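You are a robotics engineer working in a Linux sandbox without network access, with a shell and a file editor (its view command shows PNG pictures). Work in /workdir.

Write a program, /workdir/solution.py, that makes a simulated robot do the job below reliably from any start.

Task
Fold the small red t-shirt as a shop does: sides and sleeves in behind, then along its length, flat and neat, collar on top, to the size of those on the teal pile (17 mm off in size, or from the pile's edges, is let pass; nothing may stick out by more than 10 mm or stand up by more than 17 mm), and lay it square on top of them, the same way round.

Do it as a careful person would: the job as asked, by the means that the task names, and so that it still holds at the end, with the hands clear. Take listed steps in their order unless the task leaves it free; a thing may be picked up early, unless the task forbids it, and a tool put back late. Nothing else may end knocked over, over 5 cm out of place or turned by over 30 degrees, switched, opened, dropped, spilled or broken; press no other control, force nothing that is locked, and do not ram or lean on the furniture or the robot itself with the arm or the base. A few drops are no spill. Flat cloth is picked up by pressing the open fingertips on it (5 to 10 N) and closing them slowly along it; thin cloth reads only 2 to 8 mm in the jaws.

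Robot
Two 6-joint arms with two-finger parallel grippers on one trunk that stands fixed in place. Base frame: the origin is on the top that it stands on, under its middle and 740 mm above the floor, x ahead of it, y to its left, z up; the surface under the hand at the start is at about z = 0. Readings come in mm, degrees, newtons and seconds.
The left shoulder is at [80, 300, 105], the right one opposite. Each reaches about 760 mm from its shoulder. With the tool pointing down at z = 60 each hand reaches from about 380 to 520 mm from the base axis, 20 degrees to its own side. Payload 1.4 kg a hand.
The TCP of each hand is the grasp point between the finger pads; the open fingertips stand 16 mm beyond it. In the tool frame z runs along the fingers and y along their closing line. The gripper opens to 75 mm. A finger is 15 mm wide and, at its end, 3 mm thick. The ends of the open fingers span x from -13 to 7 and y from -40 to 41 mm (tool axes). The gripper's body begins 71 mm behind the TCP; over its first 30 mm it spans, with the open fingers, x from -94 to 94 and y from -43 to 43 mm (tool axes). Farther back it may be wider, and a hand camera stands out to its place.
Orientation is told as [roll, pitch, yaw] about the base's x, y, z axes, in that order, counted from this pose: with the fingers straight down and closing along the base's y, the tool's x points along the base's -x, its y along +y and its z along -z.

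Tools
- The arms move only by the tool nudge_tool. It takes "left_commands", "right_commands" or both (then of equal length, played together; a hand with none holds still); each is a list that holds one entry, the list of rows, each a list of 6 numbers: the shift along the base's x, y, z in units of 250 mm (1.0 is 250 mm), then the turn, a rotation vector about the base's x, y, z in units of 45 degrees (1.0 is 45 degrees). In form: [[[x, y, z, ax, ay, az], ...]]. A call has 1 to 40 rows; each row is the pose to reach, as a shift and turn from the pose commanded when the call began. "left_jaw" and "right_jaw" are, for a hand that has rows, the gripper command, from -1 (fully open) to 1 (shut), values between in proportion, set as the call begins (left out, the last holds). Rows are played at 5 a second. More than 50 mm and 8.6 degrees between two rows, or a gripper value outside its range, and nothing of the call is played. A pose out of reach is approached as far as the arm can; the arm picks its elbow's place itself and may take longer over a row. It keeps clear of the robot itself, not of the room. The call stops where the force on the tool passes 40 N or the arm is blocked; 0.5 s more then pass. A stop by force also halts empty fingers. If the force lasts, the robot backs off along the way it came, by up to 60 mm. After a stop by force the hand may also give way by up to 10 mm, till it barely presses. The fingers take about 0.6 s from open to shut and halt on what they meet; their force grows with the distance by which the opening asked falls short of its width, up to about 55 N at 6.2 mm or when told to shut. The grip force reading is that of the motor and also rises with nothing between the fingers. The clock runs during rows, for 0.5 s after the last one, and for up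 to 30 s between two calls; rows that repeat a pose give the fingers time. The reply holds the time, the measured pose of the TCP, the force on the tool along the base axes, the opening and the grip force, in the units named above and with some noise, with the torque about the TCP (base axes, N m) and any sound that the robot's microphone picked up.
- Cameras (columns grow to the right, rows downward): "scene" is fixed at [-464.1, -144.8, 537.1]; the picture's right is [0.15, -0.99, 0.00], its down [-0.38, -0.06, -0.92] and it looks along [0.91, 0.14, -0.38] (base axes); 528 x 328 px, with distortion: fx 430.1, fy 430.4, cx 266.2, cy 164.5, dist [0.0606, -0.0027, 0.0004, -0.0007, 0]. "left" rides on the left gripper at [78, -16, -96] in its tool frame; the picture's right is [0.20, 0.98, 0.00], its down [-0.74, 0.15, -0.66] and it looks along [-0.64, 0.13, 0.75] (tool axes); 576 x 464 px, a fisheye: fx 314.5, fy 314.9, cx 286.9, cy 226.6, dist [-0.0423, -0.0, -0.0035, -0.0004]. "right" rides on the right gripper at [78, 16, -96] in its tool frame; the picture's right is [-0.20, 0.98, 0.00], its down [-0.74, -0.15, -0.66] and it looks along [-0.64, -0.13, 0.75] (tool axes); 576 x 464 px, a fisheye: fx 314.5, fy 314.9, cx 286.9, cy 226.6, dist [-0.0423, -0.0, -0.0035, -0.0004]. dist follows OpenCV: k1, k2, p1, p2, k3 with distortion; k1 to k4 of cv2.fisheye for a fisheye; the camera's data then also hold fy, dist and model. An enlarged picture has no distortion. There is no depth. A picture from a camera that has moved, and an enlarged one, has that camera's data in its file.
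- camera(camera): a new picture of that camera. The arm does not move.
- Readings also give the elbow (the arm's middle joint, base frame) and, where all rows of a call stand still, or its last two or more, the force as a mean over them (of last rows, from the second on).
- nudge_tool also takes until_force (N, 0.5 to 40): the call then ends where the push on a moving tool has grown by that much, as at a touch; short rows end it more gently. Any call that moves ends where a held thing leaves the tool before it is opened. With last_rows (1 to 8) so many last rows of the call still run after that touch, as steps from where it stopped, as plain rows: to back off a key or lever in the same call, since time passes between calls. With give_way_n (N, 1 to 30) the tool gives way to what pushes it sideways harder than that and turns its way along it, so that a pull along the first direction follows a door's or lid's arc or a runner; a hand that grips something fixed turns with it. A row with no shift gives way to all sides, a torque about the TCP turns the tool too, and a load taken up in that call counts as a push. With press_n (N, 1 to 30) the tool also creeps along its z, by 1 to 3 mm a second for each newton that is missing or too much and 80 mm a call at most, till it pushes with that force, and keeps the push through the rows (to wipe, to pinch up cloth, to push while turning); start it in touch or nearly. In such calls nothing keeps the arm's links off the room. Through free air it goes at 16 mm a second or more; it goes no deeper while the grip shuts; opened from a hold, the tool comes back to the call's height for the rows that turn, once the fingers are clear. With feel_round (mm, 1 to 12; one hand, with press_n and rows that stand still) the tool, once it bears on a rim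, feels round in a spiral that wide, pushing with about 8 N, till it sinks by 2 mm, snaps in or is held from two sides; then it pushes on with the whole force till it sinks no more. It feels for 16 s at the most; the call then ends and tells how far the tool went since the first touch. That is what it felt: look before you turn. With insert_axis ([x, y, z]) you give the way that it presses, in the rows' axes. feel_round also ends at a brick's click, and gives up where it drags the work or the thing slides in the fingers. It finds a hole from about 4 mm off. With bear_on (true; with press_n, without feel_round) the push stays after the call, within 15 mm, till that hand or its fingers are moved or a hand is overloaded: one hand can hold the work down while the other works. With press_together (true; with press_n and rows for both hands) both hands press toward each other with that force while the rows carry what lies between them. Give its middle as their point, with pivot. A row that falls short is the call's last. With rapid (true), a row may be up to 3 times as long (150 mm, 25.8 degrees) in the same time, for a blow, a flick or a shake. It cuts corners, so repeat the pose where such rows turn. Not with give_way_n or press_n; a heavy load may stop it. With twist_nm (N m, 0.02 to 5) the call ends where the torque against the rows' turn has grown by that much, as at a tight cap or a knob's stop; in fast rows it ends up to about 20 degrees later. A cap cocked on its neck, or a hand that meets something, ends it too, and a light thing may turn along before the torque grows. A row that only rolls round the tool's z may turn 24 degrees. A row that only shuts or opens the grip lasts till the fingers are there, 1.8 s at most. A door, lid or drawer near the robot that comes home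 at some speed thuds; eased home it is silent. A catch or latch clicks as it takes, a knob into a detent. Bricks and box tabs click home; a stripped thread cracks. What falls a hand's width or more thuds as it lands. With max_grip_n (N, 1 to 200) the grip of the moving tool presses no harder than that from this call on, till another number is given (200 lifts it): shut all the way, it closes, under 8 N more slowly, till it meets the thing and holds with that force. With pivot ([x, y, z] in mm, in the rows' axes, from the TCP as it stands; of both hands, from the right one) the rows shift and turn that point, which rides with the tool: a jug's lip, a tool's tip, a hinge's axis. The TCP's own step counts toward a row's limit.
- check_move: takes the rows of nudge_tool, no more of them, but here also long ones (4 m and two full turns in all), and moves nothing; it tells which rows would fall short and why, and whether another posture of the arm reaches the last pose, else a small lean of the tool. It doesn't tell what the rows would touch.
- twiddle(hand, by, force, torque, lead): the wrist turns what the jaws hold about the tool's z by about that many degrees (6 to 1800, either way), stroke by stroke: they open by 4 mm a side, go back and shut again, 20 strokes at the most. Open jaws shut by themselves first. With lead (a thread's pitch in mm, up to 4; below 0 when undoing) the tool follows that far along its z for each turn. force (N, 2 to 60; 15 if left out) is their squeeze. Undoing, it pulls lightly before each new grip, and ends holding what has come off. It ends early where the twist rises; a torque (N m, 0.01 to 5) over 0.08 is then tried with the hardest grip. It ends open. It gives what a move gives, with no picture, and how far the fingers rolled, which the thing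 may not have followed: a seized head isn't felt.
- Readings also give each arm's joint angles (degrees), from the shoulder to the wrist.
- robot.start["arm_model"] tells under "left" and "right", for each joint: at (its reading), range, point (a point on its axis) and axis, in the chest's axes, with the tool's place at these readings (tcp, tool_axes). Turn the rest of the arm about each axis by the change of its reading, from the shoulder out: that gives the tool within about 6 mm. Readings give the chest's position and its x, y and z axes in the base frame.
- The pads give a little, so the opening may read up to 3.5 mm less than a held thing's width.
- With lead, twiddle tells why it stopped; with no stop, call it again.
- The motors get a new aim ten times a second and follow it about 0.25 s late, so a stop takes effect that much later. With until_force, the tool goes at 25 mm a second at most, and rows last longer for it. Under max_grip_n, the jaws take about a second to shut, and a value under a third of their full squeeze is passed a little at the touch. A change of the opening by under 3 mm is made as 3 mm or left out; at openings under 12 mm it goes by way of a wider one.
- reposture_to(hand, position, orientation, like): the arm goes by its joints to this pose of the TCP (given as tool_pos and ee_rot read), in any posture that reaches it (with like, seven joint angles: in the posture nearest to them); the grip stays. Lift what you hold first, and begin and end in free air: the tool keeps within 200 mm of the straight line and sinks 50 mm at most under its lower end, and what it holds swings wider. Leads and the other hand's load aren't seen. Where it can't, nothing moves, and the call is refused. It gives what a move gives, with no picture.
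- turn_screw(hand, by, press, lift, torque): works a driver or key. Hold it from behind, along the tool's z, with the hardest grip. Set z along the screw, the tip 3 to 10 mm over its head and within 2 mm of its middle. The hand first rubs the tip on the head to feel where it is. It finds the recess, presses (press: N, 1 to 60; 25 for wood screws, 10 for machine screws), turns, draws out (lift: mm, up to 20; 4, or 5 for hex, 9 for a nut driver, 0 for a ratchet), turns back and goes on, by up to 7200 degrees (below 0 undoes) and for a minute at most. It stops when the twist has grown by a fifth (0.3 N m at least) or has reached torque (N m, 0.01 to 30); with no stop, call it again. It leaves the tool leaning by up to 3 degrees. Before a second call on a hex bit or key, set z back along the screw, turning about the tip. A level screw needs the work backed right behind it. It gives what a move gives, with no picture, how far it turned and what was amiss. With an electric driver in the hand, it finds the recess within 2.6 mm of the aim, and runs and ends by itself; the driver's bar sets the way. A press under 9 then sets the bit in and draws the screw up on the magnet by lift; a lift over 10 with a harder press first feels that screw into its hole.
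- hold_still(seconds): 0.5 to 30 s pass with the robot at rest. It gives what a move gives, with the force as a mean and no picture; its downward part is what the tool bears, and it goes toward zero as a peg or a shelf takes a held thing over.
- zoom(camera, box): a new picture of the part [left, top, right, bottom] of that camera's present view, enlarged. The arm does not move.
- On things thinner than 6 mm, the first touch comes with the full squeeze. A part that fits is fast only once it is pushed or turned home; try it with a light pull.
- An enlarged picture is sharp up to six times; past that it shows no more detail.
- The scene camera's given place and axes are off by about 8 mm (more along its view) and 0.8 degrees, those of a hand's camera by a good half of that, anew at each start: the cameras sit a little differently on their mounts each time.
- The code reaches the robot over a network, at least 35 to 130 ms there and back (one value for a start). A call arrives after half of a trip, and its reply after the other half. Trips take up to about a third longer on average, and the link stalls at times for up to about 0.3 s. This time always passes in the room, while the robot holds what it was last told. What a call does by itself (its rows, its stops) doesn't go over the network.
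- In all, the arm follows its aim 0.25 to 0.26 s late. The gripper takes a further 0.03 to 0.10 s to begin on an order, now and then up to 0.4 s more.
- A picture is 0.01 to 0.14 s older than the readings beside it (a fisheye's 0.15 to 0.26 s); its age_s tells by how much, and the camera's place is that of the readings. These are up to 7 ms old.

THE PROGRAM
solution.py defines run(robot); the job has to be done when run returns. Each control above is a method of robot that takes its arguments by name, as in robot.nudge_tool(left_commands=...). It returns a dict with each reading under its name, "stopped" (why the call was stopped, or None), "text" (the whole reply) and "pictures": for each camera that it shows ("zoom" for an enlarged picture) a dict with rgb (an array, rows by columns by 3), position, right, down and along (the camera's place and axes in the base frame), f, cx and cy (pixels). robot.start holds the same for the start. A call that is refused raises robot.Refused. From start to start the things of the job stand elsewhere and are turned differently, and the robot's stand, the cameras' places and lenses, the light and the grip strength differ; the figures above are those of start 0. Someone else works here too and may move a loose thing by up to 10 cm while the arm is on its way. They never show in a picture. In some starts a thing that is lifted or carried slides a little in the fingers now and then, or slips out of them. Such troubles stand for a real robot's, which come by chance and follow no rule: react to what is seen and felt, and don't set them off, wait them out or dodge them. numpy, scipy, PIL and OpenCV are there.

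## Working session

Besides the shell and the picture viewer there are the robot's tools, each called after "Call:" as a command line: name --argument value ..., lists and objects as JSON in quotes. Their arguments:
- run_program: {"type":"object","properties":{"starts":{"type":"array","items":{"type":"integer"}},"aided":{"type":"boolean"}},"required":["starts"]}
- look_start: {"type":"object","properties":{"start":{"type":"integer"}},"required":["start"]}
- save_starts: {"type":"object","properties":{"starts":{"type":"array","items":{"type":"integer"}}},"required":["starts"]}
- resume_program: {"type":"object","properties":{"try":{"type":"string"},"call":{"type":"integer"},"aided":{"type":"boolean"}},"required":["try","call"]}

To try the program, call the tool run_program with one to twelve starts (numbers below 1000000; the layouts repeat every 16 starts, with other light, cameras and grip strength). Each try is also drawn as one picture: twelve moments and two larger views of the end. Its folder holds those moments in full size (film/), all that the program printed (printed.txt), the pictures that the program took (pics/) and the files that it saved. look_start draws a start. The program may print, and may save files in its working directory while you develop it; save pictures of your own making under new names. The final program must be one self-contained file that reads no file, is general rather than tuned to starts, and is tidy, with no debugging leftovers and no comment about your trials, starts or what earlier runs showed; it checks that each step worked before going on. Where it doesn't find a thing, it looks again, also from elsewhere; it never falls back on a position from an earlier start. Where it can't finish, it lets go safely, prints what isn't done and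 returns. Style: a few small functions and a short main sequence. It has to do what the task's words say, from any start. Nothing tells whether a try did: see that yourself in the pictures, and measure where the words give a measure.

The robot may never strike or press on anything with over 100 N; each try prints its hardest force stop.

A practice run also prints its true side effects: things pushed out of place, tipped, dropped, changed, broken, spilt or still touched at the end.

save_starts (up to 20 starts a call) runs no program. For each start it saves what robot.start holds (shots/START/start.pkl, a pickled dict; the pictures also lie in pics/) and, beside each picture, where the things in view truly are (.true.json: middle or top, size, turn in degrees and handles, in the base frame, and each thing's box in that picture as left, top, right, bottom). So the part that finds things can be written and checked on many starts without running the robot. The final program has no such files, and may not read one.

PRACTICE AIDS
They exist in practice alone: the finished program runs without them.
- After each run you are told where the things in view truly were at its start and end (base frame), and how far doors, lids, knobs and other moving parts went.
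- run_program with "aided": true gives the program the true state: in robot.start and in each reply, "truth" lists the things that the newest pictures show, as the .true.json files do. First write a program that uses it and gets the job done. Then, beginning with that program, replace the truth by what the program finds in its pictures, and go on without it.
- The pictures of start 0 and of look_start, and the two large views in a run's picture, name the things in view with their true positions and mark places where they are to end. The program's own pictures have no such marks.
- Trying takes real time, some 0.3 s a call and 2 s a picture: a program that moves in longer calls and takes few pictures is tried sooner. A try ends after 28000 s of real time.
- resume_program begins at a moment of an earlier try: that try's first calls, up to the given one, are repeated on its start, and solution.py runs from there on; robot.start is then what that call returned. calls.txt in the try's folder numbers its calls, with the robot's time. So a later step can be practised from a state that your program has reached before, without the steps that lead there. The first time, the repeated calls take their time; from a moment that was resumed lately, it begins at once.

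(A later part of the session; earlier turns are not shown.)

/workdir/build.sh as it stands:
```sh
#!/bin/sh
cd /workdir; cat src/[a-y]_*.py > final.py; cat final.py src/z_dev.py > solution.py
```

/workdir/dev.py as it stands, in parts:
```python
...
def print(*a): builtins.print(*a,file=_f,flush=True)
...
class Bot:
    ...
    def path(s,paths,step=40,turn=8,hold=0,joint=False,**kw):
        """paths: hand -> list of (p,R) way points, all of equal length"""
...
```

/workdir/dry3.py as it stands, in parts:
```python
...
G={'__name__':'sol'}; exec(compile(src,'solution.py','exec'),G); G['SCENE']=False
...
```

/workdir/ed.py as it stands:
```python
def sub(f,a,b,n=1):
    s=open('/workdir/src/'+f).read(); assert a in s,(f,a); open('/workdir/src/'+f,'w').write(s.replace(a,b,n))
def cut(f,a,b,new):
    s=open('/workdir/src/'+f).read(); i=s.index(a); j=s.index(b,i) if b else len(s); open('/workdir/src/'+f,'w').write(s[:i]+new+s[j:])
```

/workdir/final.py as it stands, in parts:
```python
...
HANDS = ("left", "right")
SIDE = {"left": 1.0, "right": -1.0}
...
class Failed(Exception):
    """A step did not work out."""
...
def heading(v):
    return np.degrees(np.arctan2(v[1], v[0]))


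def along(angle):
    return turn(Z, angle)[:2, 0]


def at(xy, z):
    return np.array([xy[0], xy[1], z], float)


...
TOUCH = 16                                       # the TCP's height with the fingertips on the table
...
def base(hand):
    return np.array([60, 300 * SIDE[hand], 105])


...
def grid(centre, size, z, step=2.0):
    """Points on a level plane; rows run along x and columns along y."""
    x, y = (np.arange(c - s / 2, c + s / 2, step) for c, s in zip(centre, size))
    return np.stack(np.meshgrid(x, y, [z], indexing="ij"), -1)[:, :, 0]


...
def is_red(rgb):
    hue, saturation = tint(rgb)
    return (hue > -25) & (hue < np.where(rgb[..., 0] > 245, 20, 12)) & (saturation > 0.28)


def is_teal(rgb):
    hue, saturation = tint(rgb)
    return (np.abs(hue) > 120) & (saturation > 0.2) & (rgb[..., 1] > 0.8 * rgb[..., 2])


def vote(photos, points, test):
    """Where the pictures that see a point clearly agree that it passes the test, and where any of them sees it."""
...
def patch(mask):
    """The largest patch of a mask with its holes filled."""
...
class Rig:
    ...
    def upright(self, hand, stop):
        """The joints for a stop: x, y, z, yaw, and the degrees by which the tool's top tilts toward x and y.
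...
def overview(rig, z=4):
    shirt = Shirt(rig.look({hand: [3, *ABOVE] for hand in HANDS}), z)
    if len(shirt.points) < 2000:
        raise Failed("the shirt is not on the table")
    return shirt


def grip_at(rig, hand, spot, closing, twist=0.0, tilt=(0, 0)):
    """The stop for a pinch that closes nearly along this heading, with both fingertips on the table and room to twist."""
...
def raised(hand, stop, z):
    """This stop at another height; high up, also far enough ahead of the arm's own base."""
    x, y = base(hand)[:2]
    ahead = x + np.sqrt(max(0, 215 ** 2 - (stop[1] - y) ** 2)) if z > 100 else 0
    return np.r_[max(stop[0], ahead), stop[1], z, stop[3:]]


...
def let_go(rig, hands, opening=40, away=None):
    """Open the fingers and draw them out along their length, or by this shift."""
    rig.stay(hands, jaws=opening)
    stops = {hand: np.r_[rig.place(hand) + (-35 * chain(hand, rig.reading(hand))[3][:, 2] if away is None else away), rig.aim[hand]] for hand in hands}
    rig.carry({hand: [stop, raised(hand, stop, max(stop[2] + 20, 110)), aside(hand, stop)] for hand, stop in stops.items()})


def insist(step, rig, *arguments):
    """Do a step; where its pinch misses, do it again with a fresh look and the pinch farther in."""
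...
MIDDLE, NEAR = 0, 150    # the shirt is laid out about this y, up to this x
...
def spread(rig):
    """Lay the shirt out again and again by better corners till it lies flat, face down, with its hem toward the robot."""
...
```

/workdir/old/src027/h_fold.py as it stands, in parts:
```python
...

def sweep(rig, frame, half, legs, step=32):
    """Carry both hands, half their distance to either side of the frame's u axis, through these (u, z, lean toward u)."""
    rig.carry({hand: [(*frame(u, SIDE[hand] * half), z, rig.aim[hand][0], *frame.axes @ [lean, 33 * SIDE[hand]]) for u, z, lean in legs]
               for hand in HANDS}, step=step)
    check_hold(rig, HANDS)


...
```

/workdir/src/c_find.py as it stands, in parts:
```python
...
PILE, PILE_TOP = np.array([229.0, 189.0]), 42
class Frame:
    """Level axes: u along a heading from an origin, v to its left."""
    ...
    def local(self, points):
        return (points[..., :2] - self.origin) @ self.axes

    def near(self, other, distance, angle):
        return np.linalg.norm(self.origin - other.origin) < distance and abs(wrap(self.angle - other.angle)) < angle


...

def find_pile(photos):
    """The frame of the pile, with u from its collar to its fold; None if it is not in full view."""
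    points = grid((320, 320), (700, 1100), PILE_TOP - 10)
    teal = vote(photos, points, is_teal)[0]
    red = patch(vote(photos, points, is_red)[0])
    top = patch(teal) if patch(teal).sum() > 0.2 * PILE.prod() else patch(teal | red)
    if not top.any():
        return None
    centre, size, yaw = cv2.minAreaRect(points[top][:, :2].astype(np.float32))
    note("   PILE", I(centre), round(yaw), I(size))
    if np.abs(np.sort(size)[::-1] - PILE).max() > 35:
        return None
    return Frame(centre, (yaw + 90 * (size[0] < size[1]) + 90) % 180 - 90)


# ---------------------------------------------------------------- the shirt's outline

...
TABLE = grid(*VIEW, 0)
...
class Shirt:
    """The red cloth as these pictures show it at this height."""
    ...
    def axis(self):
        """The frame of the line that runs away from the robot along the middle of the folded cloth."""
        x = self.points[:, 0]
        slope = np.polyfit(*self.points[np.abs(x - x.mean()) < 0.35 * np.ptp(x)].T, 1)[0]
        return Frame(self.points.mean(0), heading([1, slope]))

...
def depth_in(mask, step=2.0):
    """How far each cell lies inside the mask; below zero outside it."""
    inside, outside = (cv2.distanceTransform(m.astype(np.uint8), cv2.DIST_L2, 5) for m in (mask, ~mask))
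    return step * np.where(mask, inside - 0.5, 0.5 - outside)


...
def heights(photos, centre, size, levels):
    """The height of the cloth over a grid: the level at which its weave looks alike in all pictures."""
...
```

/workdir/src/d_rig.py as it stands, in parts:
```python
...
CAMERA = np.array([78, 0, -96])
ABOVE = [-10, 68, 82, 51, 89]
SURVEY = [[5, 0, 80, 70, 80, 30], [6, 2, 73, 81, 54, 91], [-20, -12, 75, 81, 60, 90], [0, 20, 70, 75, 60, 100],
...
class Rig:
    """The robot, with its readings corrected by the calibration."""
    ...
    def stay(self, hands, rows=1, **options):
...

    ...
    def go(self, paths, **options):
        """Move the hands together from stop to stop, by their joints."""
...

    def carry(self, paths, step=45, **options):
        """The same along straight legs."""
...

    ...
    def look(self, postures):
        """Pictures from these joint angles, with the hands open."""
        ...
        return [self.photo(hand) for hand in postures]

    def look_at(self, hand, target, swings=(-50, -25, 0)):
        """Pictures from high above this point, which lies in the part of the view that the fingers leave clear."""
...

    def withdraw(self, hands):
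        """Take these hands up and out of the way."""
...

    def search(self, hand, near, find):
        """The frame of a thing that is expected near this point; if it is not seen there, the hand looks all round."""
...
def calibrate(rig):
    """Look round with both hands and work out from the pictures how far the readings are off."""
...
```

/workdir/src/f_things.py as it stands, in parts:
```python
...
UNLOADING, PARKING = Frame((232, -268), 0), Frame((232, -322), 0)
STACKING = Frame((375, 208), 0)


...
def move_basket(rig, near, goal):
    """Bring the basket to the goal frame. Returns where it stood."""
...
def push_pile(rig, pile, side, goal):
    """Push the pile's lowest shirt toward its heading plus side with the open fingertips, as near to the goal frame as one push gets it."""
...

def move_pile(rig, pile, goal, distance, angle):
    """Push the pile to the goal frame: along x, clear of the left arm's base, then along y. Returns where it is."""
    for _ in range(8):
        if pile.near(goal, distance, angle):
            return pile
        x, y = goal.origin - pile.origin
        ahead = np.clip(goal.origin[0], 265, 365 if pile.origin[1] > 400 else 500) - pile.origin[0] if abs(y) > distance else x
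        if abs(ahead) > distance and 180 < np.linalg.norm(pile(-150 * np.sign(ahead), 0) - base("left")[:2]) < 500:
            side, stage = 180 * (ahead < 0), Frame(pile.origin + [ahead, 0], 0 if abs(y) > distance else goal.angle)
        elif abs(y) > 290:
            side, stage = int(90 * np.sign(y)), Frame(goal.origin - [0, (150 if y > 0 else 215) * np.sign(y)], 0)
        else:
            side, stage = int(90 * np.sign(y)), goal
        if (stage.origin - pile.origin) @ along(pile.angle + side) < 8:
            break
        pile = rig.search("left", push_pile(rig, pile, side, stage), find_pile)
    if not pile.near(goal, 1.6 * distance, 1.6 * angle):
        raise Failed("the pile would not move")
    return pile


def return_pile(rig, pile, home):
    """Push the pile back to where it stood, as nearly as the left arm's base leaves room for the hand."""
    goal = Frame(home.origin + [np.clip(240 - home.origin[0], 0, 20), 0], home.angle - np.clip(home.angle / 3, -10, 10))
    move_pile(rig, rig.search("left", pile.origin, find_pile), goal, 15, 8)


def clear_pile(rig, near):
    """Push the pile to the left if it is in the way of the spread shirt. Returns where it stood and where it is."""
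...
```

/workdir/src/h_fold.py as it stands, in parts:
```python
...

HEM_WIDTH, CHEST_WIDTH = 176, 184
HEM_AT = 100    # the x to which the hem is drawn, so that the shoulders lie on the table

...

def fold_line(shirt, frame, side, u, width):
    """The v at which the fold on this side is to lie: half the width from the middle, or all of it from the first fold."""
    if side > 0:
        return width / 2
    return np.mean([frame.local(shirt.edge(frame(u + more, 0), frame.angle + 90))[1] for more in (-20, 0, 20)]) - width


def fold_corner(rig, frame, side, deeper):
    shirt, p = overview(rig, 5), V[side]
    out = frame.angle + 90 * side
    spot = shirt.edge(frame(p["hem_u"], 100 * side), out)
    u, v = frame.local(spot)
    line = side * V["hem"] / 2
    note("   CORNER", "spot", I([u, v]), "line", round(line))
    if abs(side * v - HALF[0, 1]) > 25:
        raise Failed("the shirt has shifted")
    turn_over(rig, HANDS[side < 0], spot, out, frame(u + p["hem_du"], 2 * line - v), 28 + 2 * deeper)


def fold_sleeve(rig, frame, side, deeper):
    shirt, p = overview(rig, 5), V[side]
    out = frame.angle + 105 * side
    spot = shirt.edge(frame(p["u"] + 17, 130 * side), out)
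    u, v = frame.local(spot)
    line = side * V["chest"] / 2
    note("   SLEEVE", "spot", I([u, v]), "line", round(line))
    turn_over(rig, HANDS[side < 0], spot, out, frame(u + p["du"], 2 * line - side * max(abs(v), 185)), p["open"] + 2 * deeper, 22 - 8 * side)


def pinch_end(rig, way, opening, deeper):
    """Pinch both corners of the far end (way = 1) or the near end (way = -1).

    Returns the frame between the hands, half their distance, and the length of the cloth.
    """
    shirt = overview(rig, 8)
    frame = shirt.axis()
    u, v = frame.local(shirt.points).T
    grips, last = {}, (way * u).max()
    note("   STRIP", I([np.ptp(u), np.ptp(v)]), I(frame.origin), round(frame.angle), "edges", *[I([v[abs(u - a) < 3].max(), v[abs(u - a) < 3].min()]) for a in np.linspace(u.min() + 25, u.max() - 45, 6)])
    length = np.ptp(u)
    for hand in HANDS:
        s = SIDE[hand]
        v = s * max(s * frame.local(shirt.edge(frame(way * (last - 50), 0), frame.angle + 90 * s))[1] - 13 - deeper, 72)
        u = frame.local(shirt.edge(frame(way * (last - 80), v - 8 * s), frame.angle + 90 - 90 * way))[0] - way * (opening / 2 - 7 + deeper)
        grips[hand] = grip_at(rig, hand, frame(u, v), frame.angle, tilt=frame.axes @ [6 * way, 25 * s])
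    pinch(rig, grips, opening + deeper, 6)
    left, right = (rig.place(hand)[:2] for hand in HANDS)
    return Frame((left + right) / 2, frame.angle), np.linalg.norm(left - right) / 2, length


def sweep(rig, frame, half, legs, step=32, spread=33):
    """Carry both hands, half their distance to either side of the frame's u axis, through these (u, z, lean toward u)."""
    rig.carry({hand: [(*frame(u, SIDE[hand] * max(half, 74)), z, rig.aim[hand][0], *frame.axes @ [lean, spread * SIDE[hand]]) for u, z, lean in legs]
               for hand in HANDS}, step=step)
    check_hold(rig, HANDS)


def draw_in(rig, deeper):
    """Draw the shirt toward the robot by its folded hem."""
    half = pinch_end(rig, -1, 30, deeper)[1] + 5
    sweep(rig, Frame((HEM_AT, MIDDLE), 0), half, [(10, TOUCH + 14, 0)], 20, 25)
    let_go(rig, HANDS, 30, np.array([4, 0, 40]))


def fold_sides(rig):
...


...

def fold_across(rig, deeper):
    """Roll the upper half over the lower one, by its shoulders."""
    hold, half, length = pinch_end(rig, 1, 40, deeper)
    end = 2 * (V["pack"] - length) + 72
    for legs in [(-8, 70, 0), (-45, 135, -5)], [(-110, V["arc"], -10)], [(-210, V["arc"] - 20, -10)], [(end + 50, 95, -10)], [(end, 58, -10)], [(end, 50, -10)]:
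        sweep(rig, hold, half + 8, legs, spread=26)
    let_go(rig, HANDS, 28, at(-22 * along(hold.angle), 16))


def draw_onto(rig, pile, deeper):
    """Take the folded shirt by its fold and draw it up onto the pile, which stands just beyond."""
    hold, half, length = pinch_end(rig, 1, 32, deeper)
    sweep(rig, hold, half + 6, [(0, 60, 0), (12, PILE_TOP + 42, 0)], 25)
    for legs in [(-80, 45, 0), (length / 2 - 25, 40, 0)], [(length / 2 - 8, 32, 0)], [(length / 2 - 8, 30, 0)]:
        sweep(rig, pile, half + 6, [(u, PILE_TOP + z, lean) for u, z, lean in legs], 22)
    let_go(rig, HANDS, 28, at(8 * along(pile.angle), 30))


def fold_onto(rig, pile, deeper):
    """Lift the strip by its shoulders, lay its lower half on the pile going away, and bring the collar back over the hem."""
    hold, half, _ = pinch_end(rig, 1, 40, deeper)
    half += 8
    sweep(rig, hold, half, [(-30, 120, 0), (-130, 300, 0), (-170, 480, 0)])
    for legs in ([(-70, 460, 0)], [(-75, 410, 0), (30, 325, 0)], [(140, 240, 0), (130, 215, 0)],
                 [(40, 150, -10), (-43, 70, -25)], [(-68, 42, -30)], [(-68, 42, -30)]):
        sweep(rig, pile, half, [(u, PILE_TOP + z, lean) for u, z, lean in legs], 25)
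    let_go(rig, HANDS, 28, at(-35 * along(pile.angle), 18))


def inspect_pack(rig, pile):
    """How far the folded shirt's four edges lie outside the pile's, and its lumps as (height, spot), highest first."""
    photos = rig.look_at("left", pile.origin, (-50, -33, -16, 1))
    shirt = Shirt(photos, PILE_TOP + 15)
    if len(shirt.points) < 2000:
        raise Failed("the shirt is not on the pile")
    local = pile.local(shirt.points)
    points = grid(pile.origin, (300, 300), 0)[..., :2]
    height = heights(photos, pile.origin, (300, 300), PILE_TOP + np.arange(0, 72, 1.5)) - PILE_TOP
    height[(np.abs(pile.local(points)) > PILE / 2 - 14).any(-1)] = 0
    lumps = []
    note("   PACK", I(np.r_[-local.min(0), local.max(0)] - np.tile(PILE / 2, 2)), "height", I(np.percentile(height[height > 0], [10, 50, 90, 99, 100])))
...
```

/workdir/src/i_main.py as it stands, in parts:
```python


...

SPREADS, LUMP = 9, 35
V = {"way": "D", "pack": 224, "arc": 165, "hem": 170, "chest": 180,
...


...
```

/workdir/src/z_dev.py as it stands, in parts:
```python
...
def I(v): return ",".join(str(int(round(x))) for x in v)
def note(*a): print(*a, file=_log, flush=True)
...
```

```bash
cd /workdir; mv src/y_exp.py old/y_exp.py; cp -r src old/src031; cat > /tmp/e1.py <<'EOF'
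from ed import *
cut("c_find.py", "def find_pile(photos):", "# ---------------------------------------------------------------- the shirt's outline", '''def find_pile(photos, test=is_teal, z=PILE_TOP - 10):
    """The frame of the pile, with u from its collar to its fold; None if it is not in full view."""
    points = grid((320, 320), (700, 1100), z)
    top = patch(vote(photos, points, test)[0])
    if not top.any():
        return None
    centre, size, yaw = cv2.minAreaRect(points[top][:, :2].astype(np.float32))
    note("   PILE", I(centre), round((yaw + 45) % 90 - 45), I(size))
    if np.abs(np.sort(size)[::-1] - PILE).max() > 35:
        return None
    return Frame(centre, (yaw + 45) % 90 - 45)


def find_stack(photos):
    """The same with the red shirt on top."""
    return find_pile(photos, lambda rgb: is_teal(rgb) | is_red(rgb), PILE_TOP + 10)


''')
sub("f_things.py", "def move_pile(rig, pile, goal, distance, angle):", "def move_pile(rig, find, near, goal, distance, angle):")
sub("f_things.py", '''Returns where it is."""
    for _ in range(8):''', '''Returns where it is."""
    pile = rig.search("left", near, find)
    for _ in range(8):''')
sub("f_things.py", "push_pile(rig, pile, side, stage), find_pile)", "push_pile(rig, pile, side, stage), find)")
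sub("f_things.py", "def return_pile(rig, pile, home):", "def return_pile(rig, find, pile, home):")
sub("f_things.py", '''    move_pile(rig, rig.search("left", pile.origin, find_pile), goal, 15, 8)''', '''    return move_pile(rig, find, pile.origin, goal, 15, 8)''')
sub("f_things.py", "STACKING = Frame((375, 208), 0)\n", "")
sub("d_rig.py", "ABOVE = [-10, 68, 82, 51, 89]", "ABOVE, FARTHER = [-10, 68, 82, 51, 89], [30, 45, 85, 51, 89]")
cut("h_fold.py", "def fold_line(", "def fold_corner(", "")
sub("h_fold.py", "HEM_AT = 100 ", "HEM_AT = 66 ")
sub("h_fold.py", "22 - 8 * side)", '''14 if side > 0 else V["second"])''')
sub("h_fold.py", "grip_at(rig, hand, frame(u, v), frame.angle, tilt=frame.axes @ [6 * way, 25 * s])", "np.r_[frame(u, v), TOUCH, frame.angle - 90 * s, frame.axes @ [6 * way, 25 * s]]")
sub("h_fold.py", "def sweep(rig, frame, half, legs, step=32, spread=33):", "def sweep(rig, frame, half, legs, step=32):")
sub("h_fold.py", "z, rig.aim[hand][0], *frame.axes @ [lean, spread * SIDE[hand]])", "z, frame.angle - 90 * SIDE[hand], *frame.axes @ [lean, 25 * SIDE[hand]])")
sub("h_fold.py", "[(10, TOUCH + 14, 0)], 20, 25)", "[(10, TOUCH + 14, 0)], 20)")
cut("h_fold.py", "def fold_across(", None, '''def fold_across(rig, deeper):
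    """Lift the strip by its shoulders and turn its upper part over the lower one, toward the robot."""
    _, half, length = pinch_end(rig, 1, 40, deeper)
    start = COLLAR_AT + 2 * PACK_LENGTH + 6
    lane, arc = Frame((0, MIDDLE), 0), V["arc"]
    for legs in ([(start, TOUCH + 20, 0), (start - 8, 70, 0), (start - 45, 135, -5)], [(start - 110, arc, -10)], [(start - 220, arc - 10, -10)],
                 [(COLLAR_AT + 90, min(arc - 20, 100), -8)], [(COLLAR_AT + 26, 56, -4)], [(COLLAR_AT + 26, 46, -4)]):
        sweep(rig, lane, half + 8, legs)
    let_go(rig, HANDS, 28, np.array([-10, 0, 35]))


def draw_onto(rig, pile, deeper):
    """Take the folded shirt by its fold and draw it up onto the pile, which stands just beyond."""
    hold, half, length = pinch_end(rig, 1, V["wad"], deeper)
    sweep(rig, hold, half + 6, [(-5, 60, 0), (0, PILE_TOP + V["lift"], 0)], 25)
    for legs in [(-80, V["lift"], 0), (0, V["lift"], 0)], [(length / 2 - 30, 48, 0)], [(length / 2 - 8, 34, 0)], [(length / 2 - 8, 30, 0)]:
        sweep(rig, pile, half + 6, [(u, PILE_TOP + z, lean) for u, z, lean in legs], 22)
    let_go(rig, HANDS, 30, at(8 * along(pile.angle), 34))


def close_look(rig):
    return [photo for q in ([12, *ABOVE], [3, *ABOVE], [0, *FARTHER]) for photo in rig.look({hand: q for hand in HANDS})]


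def lumps(photos, floor, limit):
    """The spots at which the shirt stands higher than this above what it lies on, highest first."""
    shirt, found = Shirt(photos, floor + 20), []
    centre, size = (shirt.points.min(0) + shirt.points.max(0)) / 2, np.ptp(shirt.points, axis=0)
    points = grid(centre, size, 0)[..., :2]
    height = heights(photos, centre, size, floor + np.arange(0, 72, 1.5)) - floor
    cells = np.round((points - TABLE[0, 0, :2]) / 2).astype(int)
    height *= depth_in(shirt.mask)[cells[..., 0], cells[..., 1]] > 16
    note("   PACK", I(centre), I(size), "height", I(np.percentile(height[height > 0], [10, 50, 90, 99, 100])))
    while height.max() > limit:
        found.append(points[np.unravel_index(height.argmax(), height.shape)])
        height[np.linalg.norm(points - found[-1], axis=-1) < 42] = 0
    return found


def pat(rig, spots, floor):
    """Press the cloth flat at these spots."""
    stops = [np.r_[max(x, 110), y, 0, heading(at([x, y], 0) - base("left")) - 20] for x, y in spots]
    if not stops:
        return
    rig.withdraw(["right"])
    rig.go({"left": [raised("left", stops[0], 190)]}, jaws=30)
    for stop in stops:
        rig.carry({"left": [np.r_[stop[:2], floor + z, stop[3]] for z in (85, 36)]})
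        rig.stay(["left"], rows=4, press_n=8)
        rig.carry({"left": [np.r_[stop[:2], floor + 85, stop[3]]]})
    rig.carry({"left": [raised("left", stops[-1], 190)]})


def stack(rig, pile):
    """Bring the pile up to the folded shirt, and lay that on top. Returns where the pile is."""
    shirt = overview(rig, 18)
    pack = shirt.axis()
    goal = Frame(pack(pack.local(shirt.points)[:, 0].max() + 40 + PILE[0] / 2, 0), pack.angle)
    note("   GOAL", I([*goal.origin, goal.angle]))
    if goal.origin[0] > 475:
        raise Failed("the folded shirt leaves no room for the pile")
    pile = move_pile(rig, find_pile, pile.origin, goal, 14, 6)
    insist(draw_onto, rig, pile)
    lumps(close_look(rig), PILE_TOP, 99)
    return pile
''')
sub("h_fold.py", "HEM_WIDTH, CHEST_WIDTH = 176, 184\n", "PACK_LENGTH, COLLAR_AT = 226, 66\n")
cut("i_main.py", "SPREADS, LUMP", None, '''SPREADS, LUMP = 9, 36
import os
_k = int(os.getcwd().split("start")[-1]) if "start" in os.getcwd() else 0
V = {"arc": (115, 150, 185)[_k % 3], "hem": 184, "chest": 186, "second": (14, 28)[_k // 2 % 2], "lift": (45, 80)[_k % 2], "wad": (32, 42)[_k // 4 % 2], "pat": _k // 3 % 2,
     1: dict(hem_u=60, hem_du=0, u=285, du=8, open=28), -1: dict(hem_u=60, hem_du=0, u=300, du=8, open=28)}


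def run(robot):
    rig = Rig(robot)
    calibrate(rig)
    basket_home = move_basket(rig, (330, -170), UNLOADING)
    pile_home, pile = clear_pile(rig, (290, 500))
    insist(take_out, rig)
    move_basket(rig, UNLOADING.origin, PARKING)
    spread(rig)
    fold_sides(rig)
    spots = lumps(close_look(rig), 0, 30)
    if V["pat"]:
        pat(rig, spots[:4], 0)
    insist(fold_across, rig)
    pat(rig, lumps(close_look(rig), 0, LUMP)[:6], 0)
    lumps(close_look(rig), 0, LUMP)
    pile = stack(rig, pile)
    pile = return_pile(rig, find_stack, pile, pile_home)
    pat(rig, lumps(rig.look_at("left", pile.origin, (-50, -33, -16, 1)), PILE_TOP, LUMP)[:6], PILE_TOP)
    lumps(rig.look_at("left", pile.origin, (-50, -33, -16, 1)), PILE_TOP, LUMP)
    move_basket(rig, PARKING.origin, basket_home)
    rig.withdraw(HANDS)
''')
EOF
PYTHONPATH=. python3 /tmp/e1.py; ./build.sh; cat dry3.py
```

```text
"""kinematic dry run with recorded pictures: checks reach, row limits and sim time"""
import sys,os,pickle,numpy as np
os.makedirs('/tmp/dry%s_start0'%sys.argv[2],exist_ok=True); src=open('/workdir/solution.py').read(); os.chdir('/tmp/dry%s_start0'%sys.argv[2])
if os.path.exists('recs.pkl'): os.remove('recs.pkl')
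G={'__name__':'sol'}; exec(compile(src,'solution.py','exec'),G); G['SCENE']=False
sys.path.insert(0,'/workdir'); import base0
L=pickle.load(open('/workdir/runs/012_start0/log.pkl','rb'))
class Robot:
    Refused=RuntimeError
    def __init__(s):
        s.start=pickle.load(open('/workdir/shots/0/start.pkl','rb')); s.q={h:np.delete(s.start[h+'_joint angles'],2) for h in G['HANDS']}; s.w={h:75 for h in s.q}; s.t=0
    def nudge_tool(s,**k):
        P={}
        for h in s.q:
            if h+'_jaw' in k: s.w[h]=max(4,(1-k[h+'_jaw'])*37.5)
            if h+'_commands' in k:
                rows=np.array(k[h+'_commands'][0]); p0,R0=base0.fk(h,s.q[h]); pp,RR=p0,R0; P[h]=[]
                for r in rows:
                    p=p0+r[:3]*250; R=G['Rotation'].from_rotvec(r[3:]*45,degrees=True).as_matrix()@R0
                    if np.linalg.norm(p-pp)>(150 if k.get('rapid') else 50) or np.degrees(G['Rotation'].from_matrix(R@RR.T).magnitude())>(25.8 if k.get('rapid') else 8.6): G['note']('  !!row too long')
                    if base0.margin(h,p,R)<0: G['note']('  !!limit',h,p.round())
                    pp,RR=p,R; P[h].append(base0.ik(h,p,R))
                    if p[2]<10: G['note']('  !!low',h,p.round())
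                s.q[h]=base0.ik(h,pp,RR) if not(abs(p0[0]-560)<25 and p0[2]>380 and len(rows)<3 and abs(p0[1])>(140 if len(SH)==10 else 235)) else s.q[h]
        n=len(next(iter(P.values())))
        def sp(h,q):
            _,J,p,R=G['chain'](h,q); return np.array([J[2],J[3],J[4],J[4]+R@[0,0,36],p,(J[1]+J[2])/2,(J[2]+J[3])/2])
        rr=np.array([85,64,70,70,38,50,47])
        d=min((np.linalg.norm(sp('left',P['left'][i] if 'left' in P else s.q['left'])[:,None]-sp('right',P['right'][i] if 'right' in P else s.q['right']),axis=2)-rr-rr[:,None]).min() for i in range(n))
        if d<45: G['note']('  !!gap',round(d),G['_where']())
        for h in P:
            for q in P[h]:
                _,J,p,R=G['chain'](h,q); B=p+np.array([[a,b,c] for a in np.linspace(-94,94,9) for b in(-43,0,43) for c in(-71,-101)])@R.T
                if np.hypot(B[:,0],B[:,1]).min()<38: G['note']('  !!pole',h,round(np.hypot(B[:,0],B[:,1]).min()),G['_where']()); break
        s.t+=n*.2+.6; r=dict(time=s.t,stopped=None,text='time')
        for h in s.q:
            p,R=base0.fk(h,s.q[h]); r.update({h+'_tool_pos':list(p),h+'_ee_rot':list(base0.rpy(R)),h+'_force':[0,0,0],h+'_width':s.w[h],h+'_grip_force':50*(s.w[h]<5),h+'_joint angles':list(np.insert(s.q[h],2,0))})
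        return r
    def camera(s,camera):
        e=min((e for e in L[:22] if e['cam']==camera),key=lambda e:np.abs(np.delete(e[camera+'_joint angles'],2)-s.q[camera]).sum())
        p=dict(e['pic']); p0,R0=base0.fk(camera,np.delete(e[camera+'_joint angles'],2)); p1,R1=base0.fk(camera,s.q[camera]); D=R1@R0.T
        p['position']=p1+D@(p['position']-p0)
        for k in ('right','down','along'): p[k]=D@p[k]
        return dict(pictures={camera:p})
def cal(rig):
    [rig.follow({h:[q] for h in G['HANDS']}) for q in G['SURVEY']]; rig.errors=pickle.load(open(f'/workdir/v/E{sys.argv[1]}.pkl','rb'))
G['calibrate']=cal


S0=G['Shirt']; F=G['Frame']
def poly(P,pr=False):
    T=G['TABLE']; s=S0.__new__(S0); m=np.zeros(T.shape[:2],np.uint8); P=(np.array(P,float)-T[0,0,:2])/2
    G['cv2'].fillPoly(m,[P[:,::-1].astype(np.int32)],1); s.mask=m>0; s.points=T[s.mask][:,:2]; s.shows_print=pr; return s
O=G['OUTLINE']+[138,0]
f=lambda lo,hi,dx=0:np.c_[O[:,0]+dx,np.clip(O[:,1],lo,hi)]
def g(l,r,dx=0):
    P=O.copy(); P[0,1]=l; P[-1,1]=r; return P+[dx,0]
R=lambda a,b,w:poly([(a,w),(b,w),(b,-w),(a,-w)])
SH=[poly([(400,250),(380,0),(420,-230),(470,0)]),poly([(125,170),(125,-150),(390,-70),(430,10)]),poly([(120,180),(120,-160),(200,-160),(480,-160),(480,160),(200,160)]),poly(O)]
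SH+=[poly(O),poly(O),poly(g(88,-160)),poly(f(-300,88)),poly(f(-300,88)),poly(f(-88,88)),poly(f(-88,88,-66))]
if os.environ.get('WAY'): G['V']['way']=os.environ['WAY']
SH+=[R(72,296,92)]*2
if os.environ.get('PILE'): SH=SH[-2:]
def ov(rig,z=4):
    rig.follow({h:[[3,*G['ABOVE']]] for h in G['HANDS']},jaws=75); return SH.pop(0)
G['overview']=ov
G['Rig'].photo=lambda s,h:None
_p=np.load('/workdir/v/piles.npy')[int(sys.argv[2])%16]; W=dict(pile=F(_p[:2],_p[2]),basket=F(*[((279,-267),9),((387,-124),-31),((317,-182),35),((339,-111),-23)][int(sys.argv[2])%4]))
G['find_pile']=lambda ph:W['pile']; G['find_basket']=lambda ph:W['basket']
_pp,_sb=G['push_pile'],G['slide_basket']
def pp(rig,pile,side,goal):
    up=rig.upright; leans=[]
    def spy(h,st):
        q=up(h,st)
        if st[2]<40: z=-G['chain'](h,q+rig.errors[h][:6])[3][:,2]; a=G['along'](pile.angle+side); leans.append((np.degrees(-z[:2]@a),np.degrees(z[:2]@[-a[1],a[0]])))
        return q
    rig.upright=spy; e=_pp(rig,pile,side,goal); del rig.upright
    d=(goal.origin-pile.origin)@G['along'](pile.angle+side)/6; W['pile']=F(e,pile.angle+np.clip(goal.angle-pile.angle,-d,d)); leans=np.array(leans)
    G['note']('  !!push',side,G['I']([*pile.origin,pile.angle]),'->',G['I']([*e,W['pile'].angle]),'back',G['I']([leans[:,0].min(),leans[:,0].max()]),'side',round(abs(leans[:,1]).max())); return e
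def sb(rig,b,goal): _sb(rig,b,goal); W['basket']=goal
G['push_pile'],G['slide_basket']=pp,sb
def fakeshirt(ph,z=4):
    if z==20: s=poly([(150,-330),(320,-330),(320,-200),(150,-200)]); s.flap=lambda:(np.array([250.,-335]),-85); return s
    return poly([W['pile'](a*110,b*92) for a,b in((1,1),(1,-1),(-1,-1),(-1,1))])
G['Shirt']=fakeshirt
N=[0]
def hs(*a):
    h=np.full((150,150),25.+42); N[0]+=1
    if N[0]==1: h[35,35]=h[115,115]=h[35,113]=h[115,37]=90
    return h
G['heights']=hs
if os.environ.get('PILE'):
    for k in ('spread','fold_sides','fold_onto','take_out','move_basket','fold_across','draw_onto'): G[k]=lambda *a:(F((0,0),0))
G['START']=int(sys.argv[2])
G['run'](Robot()); print(''.join(l for l in open('log.txt') if os.environ.get('ALL') or '!!' in l or 'EXC' in l),end='')
```

```bash
cd /workdir; python3 - <<'EOF'
s=open('dry3.py').read()
s=s.replace("G['find_pile']=lambda ph:W['pile']","G['find_pile']=lambda ph,*a:W['pile']")
i=s.index("N=[0]"); j=s.index("if os.environ.get('PILE'):\n    for k")
s=s[:i]+"G['lumps']=lambda ph,floor,lim:[W['pile'](a*98,b*78) if floor else np.array([184+a*98,b*78]) for a,b in((1,1),(1,-1),(-1,-1),(-1,0),(-1,1))]\n"+s[j:]
open('dry3.py','w').write(s)
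EOF
python3 dry3.py 8 3 | cut -c1-170 | head -30; for l in 0 1 2 4 5 6 7 8 9 10 11 12 13 14 15; do echo "L$l"; PILE=1 python3 dry3.py 8 $l | cut -c1-130 | sed 's/!!push//' | head -9; done
```

```text
  !!gap 39 fold_sides/insist/draw_in/sweep
  !!pole left 30 fold_sides/insist/draw_in/sweep
  !!gap 39 fold_sides/insist/draw_in/let_go/let_go
  !!pole left 30 fold_sides/insist/draw_in/let_go/let_go
  !!pole left 35 fold_sides/insist/draw_in/let_go/let_go
  !!gap 44 insist/fold_across/sweep
  !!gap 45 insist/fold_across/sweep
  !!gap 45 insist/fold_across/let_go/let_go
  !!gap 44 insist/fold_across/let_go/let_go
  !!pole left 33 insist/fold_across/let_go/let_go
  !!gap 26 pat
  !!gap 42 pat
  !!gap 26 pat
  !!pole left 35 pat
  !!pole left 35 pat
  !!pole left 35 pat
  !!pole left 35 pat
  !!push -90 376,454,-12 -> 397,232,0 back 9,16 side 6
  !!push 0 397,232,0 -> 450,232,0 back 17,17 side 0
  !!push -90 450,232,0 -> 450,0,0 back 17,17 side 1
  !!push 90 450,0,0 -> 412,190,0 back 17,17 side 1
  !!push 90 412,190,0 -> 378,457,-8 back 15,17 side 3
L0
  !!gap 26 pat
  !!gap 42 pat
  !!gap 26 pat
  !!pole left 35 pat
  !!pole left 35 pat
  !!pole left 35 pat
  !!pole left 35 pat
   0 255,566,31 -> 349,586,15 back 17,17 side 4
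   0 349,586,15 -> 365,586,13 back 17,17 side 1
L1
EXC Failed('the left hand does not reach [209. 325. 127.]')
   90 290,379,-29 -> 332,455,-15 back 17,17 side 4
  !!gap 26 pat
  !!gap 42 pat
  !!gap 26 pat
  !!pole left 35 pat
  !!pole left 35 pat
  !!pole left 35 pat
  !!pole left 35 pat
L2
  !!gap 26 pat
  !!gap 42 pat
  !!gap 26 pat
  !!pole left 35 pat
  !!pole left 35 pat
  !!pole left 35 pat
  !!pole left 35 pat
   0 254,532,17 -> 361,531,0 back 17,17 side 4
   -90 361,531,0 -> 425,215,0 back 5,17 side 10
L4
  !!gap 26 pat
  !!gap 42 pat
  !!gap 26 pat
  !!pole left 35 pat
  !!pole left 35 pat
  !!pole left 35 pat
  !!pole left 35 pat
   0 213,532,-24 -> 355,529,-1 back 16,17 side 7
   -90 355,529,-1 -> 415,216,0 back 5,17 side 10
L5
  !!gap 26 pat
  !!gap 42 pat
  !!gap 26 pat
  !!pole left 35 pat
  !!pole left 35 pat
  !!pole left 35 pat
  !!pole left 35 pat
   0 317,529,-3 -> 365,529,0 back 17,17 side 1
   -90 365,529,0 -> 428,215,0 back 5,17 side 10
L6
  !!gap 26 pat
  !!gap 42 pat
  !!gap 26 pat
  !!pole left 35 pat
  !!pole left 35 pat
  !!pole left 35 pat
  !!pole left 35 pat
   -90 366,617,15 -> 451,214,0 back -2,16 side 20
   -90 451,214,0 -> 450,0,0 back 17,17 side 1
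L7
EXC Failed('the left hand does not reach [253. 204. 190.]')
  !!gap 26 pat
  !!gap 42 pat
  !!gap 26 pat
  !!pole left 35 pat
  !!pole left 35 pat
  !!pole left 35 pat
  !!pole left 35 pat
   0 229,484,-17 -> 361,485,0 back 16,17 side 6
L8
  !!gap 26 pat
  !!gap 42 pat
  !!gap 26 pat
  !!pole left 35 pat
  !!pole left 35 pat
  !!pole left 35 pat
  !!pole left 35 pat
   0 214,612,18 -> 360,611,0 back 16,17 side 5
   -90 360,611,0 -> 439,215,0 back -11,17 side 19
L9
EXC Failed('the left hand does not reach [270. 212. 190.]')
  !!gap 26 pat
  !!gap 42 pat
  !!gap 26 pat
  !!pole left 35 pat
  !!pole left 35 pat
  !!pole left 35 pat
  !!pole left 35 pat
   0 293,492,-26 -> 358,481,-15 back 17,17 side 4
L10
  !!gap 26 pat
  !!gap 42 pat
  !!gap 26 pat
  !!pole left 35 pat
  !!pole left 35 pat
  !!pole left 35 pat
  !!pole left 35 pat
   -90 366,503,-5 -> 410,221,0 back 7,17 side 8
   0 410,221,0 -> 450,221,0 back 17,17 side 0
L11
  !!gap 26 pat
  !!gap 42 pat
  !!gap 26 pat
  !!pole left 35 pat
  !!pole left 35 pat
  !!pole left 35 pat
  !!pole left 35 pat
   0 282,559,6 -> 365,559,0 back 17,17 side 1
   -90 365,559,0 -> 433,215,0 back 0,17 side 13
L12
EXC Failed('the left hand does not reach [258. 216. 190.]')
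  !!gap 26 pat
  !!gap 42 pat
  !!gap 26 pat
  !!pole left 35 pat
  !!pole left 35 pat
  !!pole left 35 pat
  !!pole left 35 pat
   0 245,495,-27 -> 353,482,-9 back 16,17 side 6
L13
  !!gap 26 pat
  !!gap 42 pat
  !!gap 26 pat
  !!pole left 35 pat
  !!pole left 35 pat
  !!pole left 35 pat
  !!pole left 35 pat
   0 342,481,-6 -> 365,481,-2 back 17,17 side 2
   -90 365,481,-2 -> 412,218,0 back 10,17 side 7
L14
  !!gap 26 pat
  !!gap 42 pat
  !!gap 26 pat
  !!pole left 35 pat
  !!pole left 35 pat
  !!pole left 35 pat
  !!pole left 35 pat
   0 344,495,-25 -> 363,491,-22 back 17,17 side 2
   -90 363,491,-22 -> 365,263,0 back 3,16 side 7
L15
  !!gap 26 pat
  !!gap 42 pat
  !!gap 26 pat
  !!pole left 35 pat
  !!pole left 35 pat
  !!pole left 35 pat
  !!pole left 35 pat
   -90 363,583,-12 -> 395,236,0 back -11,16 side 14
   0 395,236,0 -> 450,236,0 back 15,17 side 1
```

```bash
cd /workdir; sed -i "s/if d<45: G\['note'\]('  !!gap',round(d),G\['_where'\]())/if d<38: G['note']('  !!gap',round(d),G['_where'](),*[G['I'](base0.fk(h,s.q[h])[0]) for h in s.q])/" dry3.py; cat > /tmp/e1.py <<'EOF'
from ed import *
sub("h_fold.py", "[(10, TOUCH + 14, 0)], 20)", "[(10, TOUCH + 14, 8)], 20)")
sub("h_fold.py", "[(COLLAR_AT + 26, 56, -4)], [(COLLAR_AT + 26, 46, -4)]", "[(COLLAR_AT + 26, 56, -2)], [(COLLAR_AT + 26, 46, -2)]")
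sub("h_fold.py", "np.array([-10, 0, 35])", "np.array([-6, 0, 35])")
sub("h_fold.py", "max(x, 110)", "max(x, 115)")
sub("h_fold.py", ".max() + 40 + PILE[0] / 2", ".max() + 36 + PILE[0] / 2")
EOF
PYTHONPATH=. python3 /tmp/e1.py; ./build.sh; python3 dry3.py 8 3 | cut -c1-170 | grep -v push | head; for l in 1 7 9 12; do echo "L$l"; PILE=1 python3 dry3.py 8 $l | grep -v "gap\|pole" | cut -c1-230 | sed 's/!!push//' | head -9; done
```

```text
  !!gap 27 pat 99,-78,38 355,-337,411
  !!gap 27 pat 99,-78,87 355,-337,411
L1
EXC Failed('the left hand does not reach [209. 325. 127.]')
   90 290,379,-29 -> 332,455,-15 back 17,17 side 4
   0 332,455,-15 -> 365,454,-9 back 17,17 side 2
   -90 365,454,-9 -> 391,229,0 back 9,16 side 6
   0 391,229,0 -> 446,229,0 back 15,17 side 1
   -90 446,229,0 -> 446,0,0 back 17,17 side 1
   90 446,0,0 -> 408,190,0 back 17,17 side 1
   90 408,190,0 -> 403,383,-19 back 16,16 side 6
   180 403,383,-19 -> 295,398,-19 back -6,16 side 10
L7
EXC Failed('the left hand does not reach [253. 204. 190.]')
   0 229,484,-17 -> 361,485,0 back 16,17 side 6
   -90 361,485,0 -> 415,215,0 back 10,17 side 7
   0 415,215,0 -> 446,215,0 back 17,17 side 0
   -90 446,215,0 -> 446,0,0 back 17,17 side 1
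   90 446,0,0 -> 408,190,0 back 17,17 side 1
   90 408,190,0 -> 380,334,0 back 15,17 side 3
   180 380,334,0 -> 265,334,0 back -5,16 side 2
EXC Failed('the left hand does not reach [253. 204. 190.]') ['run:1157', 'run:1105', 'return_pile:785', 'move_pile:776', 'pp:77', 'push_pile:752', 'go:544', 'spy:74', 'upright:508']
L9
EXC Failed('the left hand does not reach [270. 212. 190.]')
   0 293,492,-26 -> 358,481,-15 back 17,17 side 4
   -90 358,481,-15 -> 374,243,0 back 6,16 side 6
   -90 374,243,0 -> 422,0,0 back 17,17 side 1
   0 422,0,0 -> 446,0,0 back 17,17 side 1
   90 446,0,0 -> 408,190,0 back 17,17 side 1
   90 408,190,0 -> 378,342,0 back 15,17 side 3
   180 378,342,0 -> 293,342,0 back -5,16 side 2
EXC Failed('the left hand does not reach [270. 212. 190.]') ['run:1157', 'run:1105', 'return_pile:785', 'move_pile:776', 'pp:77', 'push_pile:752', 'go:544', 'spy:74', 'upright:508']
L12
EXC Failed('the left hand does not reach [258. 216. 190.]')
   0 245,495,-27 -> 353,482,-9 back 16,17 side 6
   -90 353,482,-9 -> 383,230,0 back 9,16 side 6
   0 383,230,0 -> 446,230,0 back 12,17 side 2
   -90 446,230,0 -> 446,0,0 back 17,17 side 1
   90 446,0,0 -> 408,190,0 back 17,17 side 1
   90 408,190,0 -> 378,345,0 back 15,17 side 3
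   180 378,345,0 -> 265,345,0 back -5,16 side 2
EXC Failed('the left hand does not reach [258. 216. 190.]') ['run:1157', 'run:1105', 'return_pile:785', 'move_pile:776', 'pp:77', 'push_pile:752', 'go:544', 'spy:74', 'upright:508']
```

```bash
cd /workdir; cat > /tmp/e1.py <<'EOF'
from ed import *
cut("f_things.py", "def move_pile(", "def return_pile(", '''def next_push(pile, goal, distance):
    """The side and the aim of the next push. Pushes along y keep to a lane that is clear of the left arm's base."""
    (x, y), (dx, dy) = pile.origin, goal.origin - pile.origin
    lane = 365 + 0.35 * (560 - y)
    if dy < -200 and y > 400 and x < lane - 20:
        return 0, Frame((lane, y), 0)
    if abs(dy) > 290:
        return int(90 * np.sign(dy)), Frame((max(goal.origin[0], 330), 215), 0)
    if abs(dy) > distance or abs(dx) <= distance:
        return int(90 * np.sign(dy)), goal
    if dx > 0 and y < 150:
        return 90, Frame((goal.origin[0], 190), 0)
    return 180 * int(dx < 0), goal


def move_pile(rig, find, near, goal, distance, angle):
    """Push the pile to the goal frame. Returns where it is."""
    pile = rig.search("left", near, find)
    for _ in range(8):
        side, stage = next_push(pile, goal, distance)
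        if pile.near(goal, distance, angle) or (stage.origin - pile.origin) @ along(pile.angle + side) < 8:
            break
        pile = rig.search("left", push_pile(rig, pile, side, stage), find)
    if not pile.near(goal, 1.6 * distance, 1.6 * angle):
        raise Failed("the pile would not move")
    return pile


''')
sub("h_fold.py", " - 20] for x, y in spots]", " - 20] for x, y in spots if np.hypot(x - 80, y - 300) > 220]")
EOF
PYTHONPATH=. python3 /tmp/e1.py; ./build.sh; for l in 0 1 2 3 4 5 6 7 8 9 10 11 12 13 14 15; do echo -n "L$l "; PILE=1 python3 dry3.py 8 $l | grep -v "gap\|pole" | cut -c1-130 | sed 's/  !!push//; s/ back / b/; s/ side / s/; s/ [-0-9,]* ->/>/' | head -9 | tr '\n' ';'; echo; done; cat > /tmp/g.py <<'EOF'
import sys; sys.path.insert(0,'/workdir')
from rec import *
class Rb: start={}
rig=G['Rig'](Rb()); q=rig.upright('left',np.r_[115,-78,36,-105]); print(q.round(), G['chain']('left',q)[1].round(), G['chain']('right',np.array([-35,*G['ABOVE']],float))[1].round())
EOF
python3 /tmp/g.py
```

```text
L0 EXC Failed('the pile would not move'); 0> 347,586,16 b17,17 s4; -90> 447,212,0 b5,16 s14; -90> 446,0,0 b17,17 s1; 90> 408,190,0 b17,17 s1; 90> 404,215,0 b15,16 s3;EXC Failed('the pile would not move') ['run:1163', 'run:1111', 'return_pile:791', 'move_pile:784'];
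L1  90> 332,455,-15 b17,17 s4; 0> 400,455,-3 b17,17 s4; -90> 441,217,0 b10,17 s7; -90> 446,0,0 b17,17 s1; 90> 408,190,0 b17,17 s1; 90> 403,383,-19 b16,16 s6; 180> 297,398,-19 b-6,16 s10; -90> 290,379,-19 b16,16 s0;
L2 EXC Failed('the pile would not move'); 0> 371,531,0 b17,17 s4; -90> 434,215,0 b3,17 s12; -90> 446,0,0 b17,17 s1; 90> 408,190,0 b17,17 s1; 90> 404,215,0 b15,16 s3;EXC Failed('the pile would not move') ['run:1163', 'run:1111', 'return_pile:791', 'move_pile:784'];
L3  0> 402,454,-8 b17,17 s2; -90> 432,221,0 b8,17 s9; -90> 446,0,0 b17,17 s1; 90> 408,190,0 b17,17 s1; 90> 376,457,-8 b15,17 s3;
L4 EXC Failed('the pile would not move'); 0> 364,530,0 b15,17 s8; -90> 427,215,0 b5,17 s10; -90> 446,0,0 b17,17 s1; 90> 408,190,0 b17,17 s1; 90> 404,215,0 b15,16 s3;EXC Failed('the pile would not move') ['run:1163', 'run:1111', 'return_pile:791', 'move_pile:784'];
L5 EXC Failed('the pile would not move'); 0> 376,529,0 b17,17 s1; -90> 439,215,0 b3,17 s12; -90> 446,0,0 b17,17 s1; 90> 408,190,0 b17,17 s1; 90> 404,215,0 b15,16 s3;EXC Failed('the pile would not move') ['run:1163', 'run:1111', 'return_pile:791', 'move_pile:784'];
L6 EXC Failed('the pile would not move'); -90> 447,215,0 b-2,16 s20; -90> 446,0,0 b17,17 s1; 90> 408,190,0 b17,17 s1; 90> 404,215,0 b15,16 s3;EXC Failed('the pile would not move') ['run:1163', 'run:1111', 'return_pile:791', 'move_pile:784'];
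L7  0> 386,485,0 b16,17 s6; -90> 440,215,0 b10,17 s7; -90> 446,0,0 b17,17 s1; 90> 408,190,0 b17,17 s1; 90> 404,215,0 b15,16 s3; 90> 377,488,-11 b16,17 s4; 180> 241,488,-11 b-4,16 s12;
L8 EXC Failed('the pile would not move'); 0> 342,611,0 b16,17 s5; -90> 421,215,0 b-9,17 s16; -90> 446,0,0 b17,17 s1; 90> 408,190,0 b17,17 s1; 90> 404,215,0 b15,16 s3;EXC Failed('the pile would not move') ['run:1163', 'run:1111', 'return_pile:791', 'move_pile:784'];
L9 EXC Failed('the left hand does not reach [391.  86. 190.]'); 0> 380,481,-12 b16,17 s5; -90> 404,230,0 b4,16 s9; -90> 446,0,0 b17,17 s1; 90> 408,190,0 b17,17 s1; 90> 404,215,0 b15,16 s3;EXC Failed('the left hand does not reach [391.  86. 190.]') ['run:1163', 'run:1111', 'return_pile:791', 'move_pile:782', 'pp:77', ;
L10  -90> 410,221,0 b7,17 s8; -90> 446,0,0 b17,17 s1; 90> 408,190,0 b17,17 s1; 90> 404,215,0 b15,16 s3; 90> 366,504,-3 b16,17 s2;
L11 EXC Failed('the pile would not move'); 0> 365,559,0 b17,17 s1; -90> 434,215,0 b0,17 s13; -90> 446,0,0 b17,17 s1; 90> 408,190,0 b17,17 s1; 90> 404,215,0 b15,16 s3;EXC Failed('the pile would not move') ['run:1163', 'run:1111', 'return_pile:791', 'move_pile:784'];
L12 EXC Failed('the left hand does not reach [391.  86. 190.]'); 0> 374,483,-6 b16,17 s7; -90> 413,221,0 b7,17 s8; -90> 446,0,0 b17,17 s1; 90> 408,190,0 b17,17 s1; 90> 404,215,0 b15,16 s3;EXC Failed('the left hand does not reach [391.  86. 190.]') ['run:1163', 'run:1111', 'return_pile:791', 'move_pile:782', 'pp:77', ;
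L13  0> 392,481,0 b17,17 s2; -90> 446,215,0 b10,17 s7; -90> 446,0,0 b17,17 s1; 90> 408,190,0 b17,17 s1; 90> 404,215,0 b15,16 s3; 90> 360,483,-4 b16,17 s2; 180> 342,481,-4 b-3,6 s9;
L14 EXC Failed('the left hand does not reach [387.  86. 190.]'); 0> 384,488,-18 b17,17 s3; -90> 393,244,0 b1,16 s9; -90> 442,0,0 b17,17 s1; 90> 404,190,0 b17,17 s1; 90> 399,215,0 b15,16 s3;EXC Failed('the left hand does not reach [387.  86. 190.]') ['run:1163', 'run:1111', 'return_pile:791', 'move_pile:782', 'pp:77', ;
L15 EXC Failed('the pile would not move'); -90> 395,235,0 b-11,16 s14; -90> 442,0,0 b17,17 s1; 90> 404,190,0 b17,17 s1; 90> 399,215,0 b15,16 s3;EXC Failed('the pile would not move') ['run:1163', 'run:1111', 'return_pile:791', 'move_pile:784'];
[ 84.  35.  78.  67.  90. -21.] [[  60.  300.  105.]
 [  62.  280.  105.]
 [  78.  130.  321.]
 [ 103. -118.  282.]
 [ 103. -119.  208.]
 [ 103. -119.  208.]] [[  60. -300.  105.]
 [  76. -311.  105.]
 [  39. -285.  365.]
 [ 183. -386.  546.]
 [ 222. -413.  489.]
 [ 222. -413.  489.]]
```

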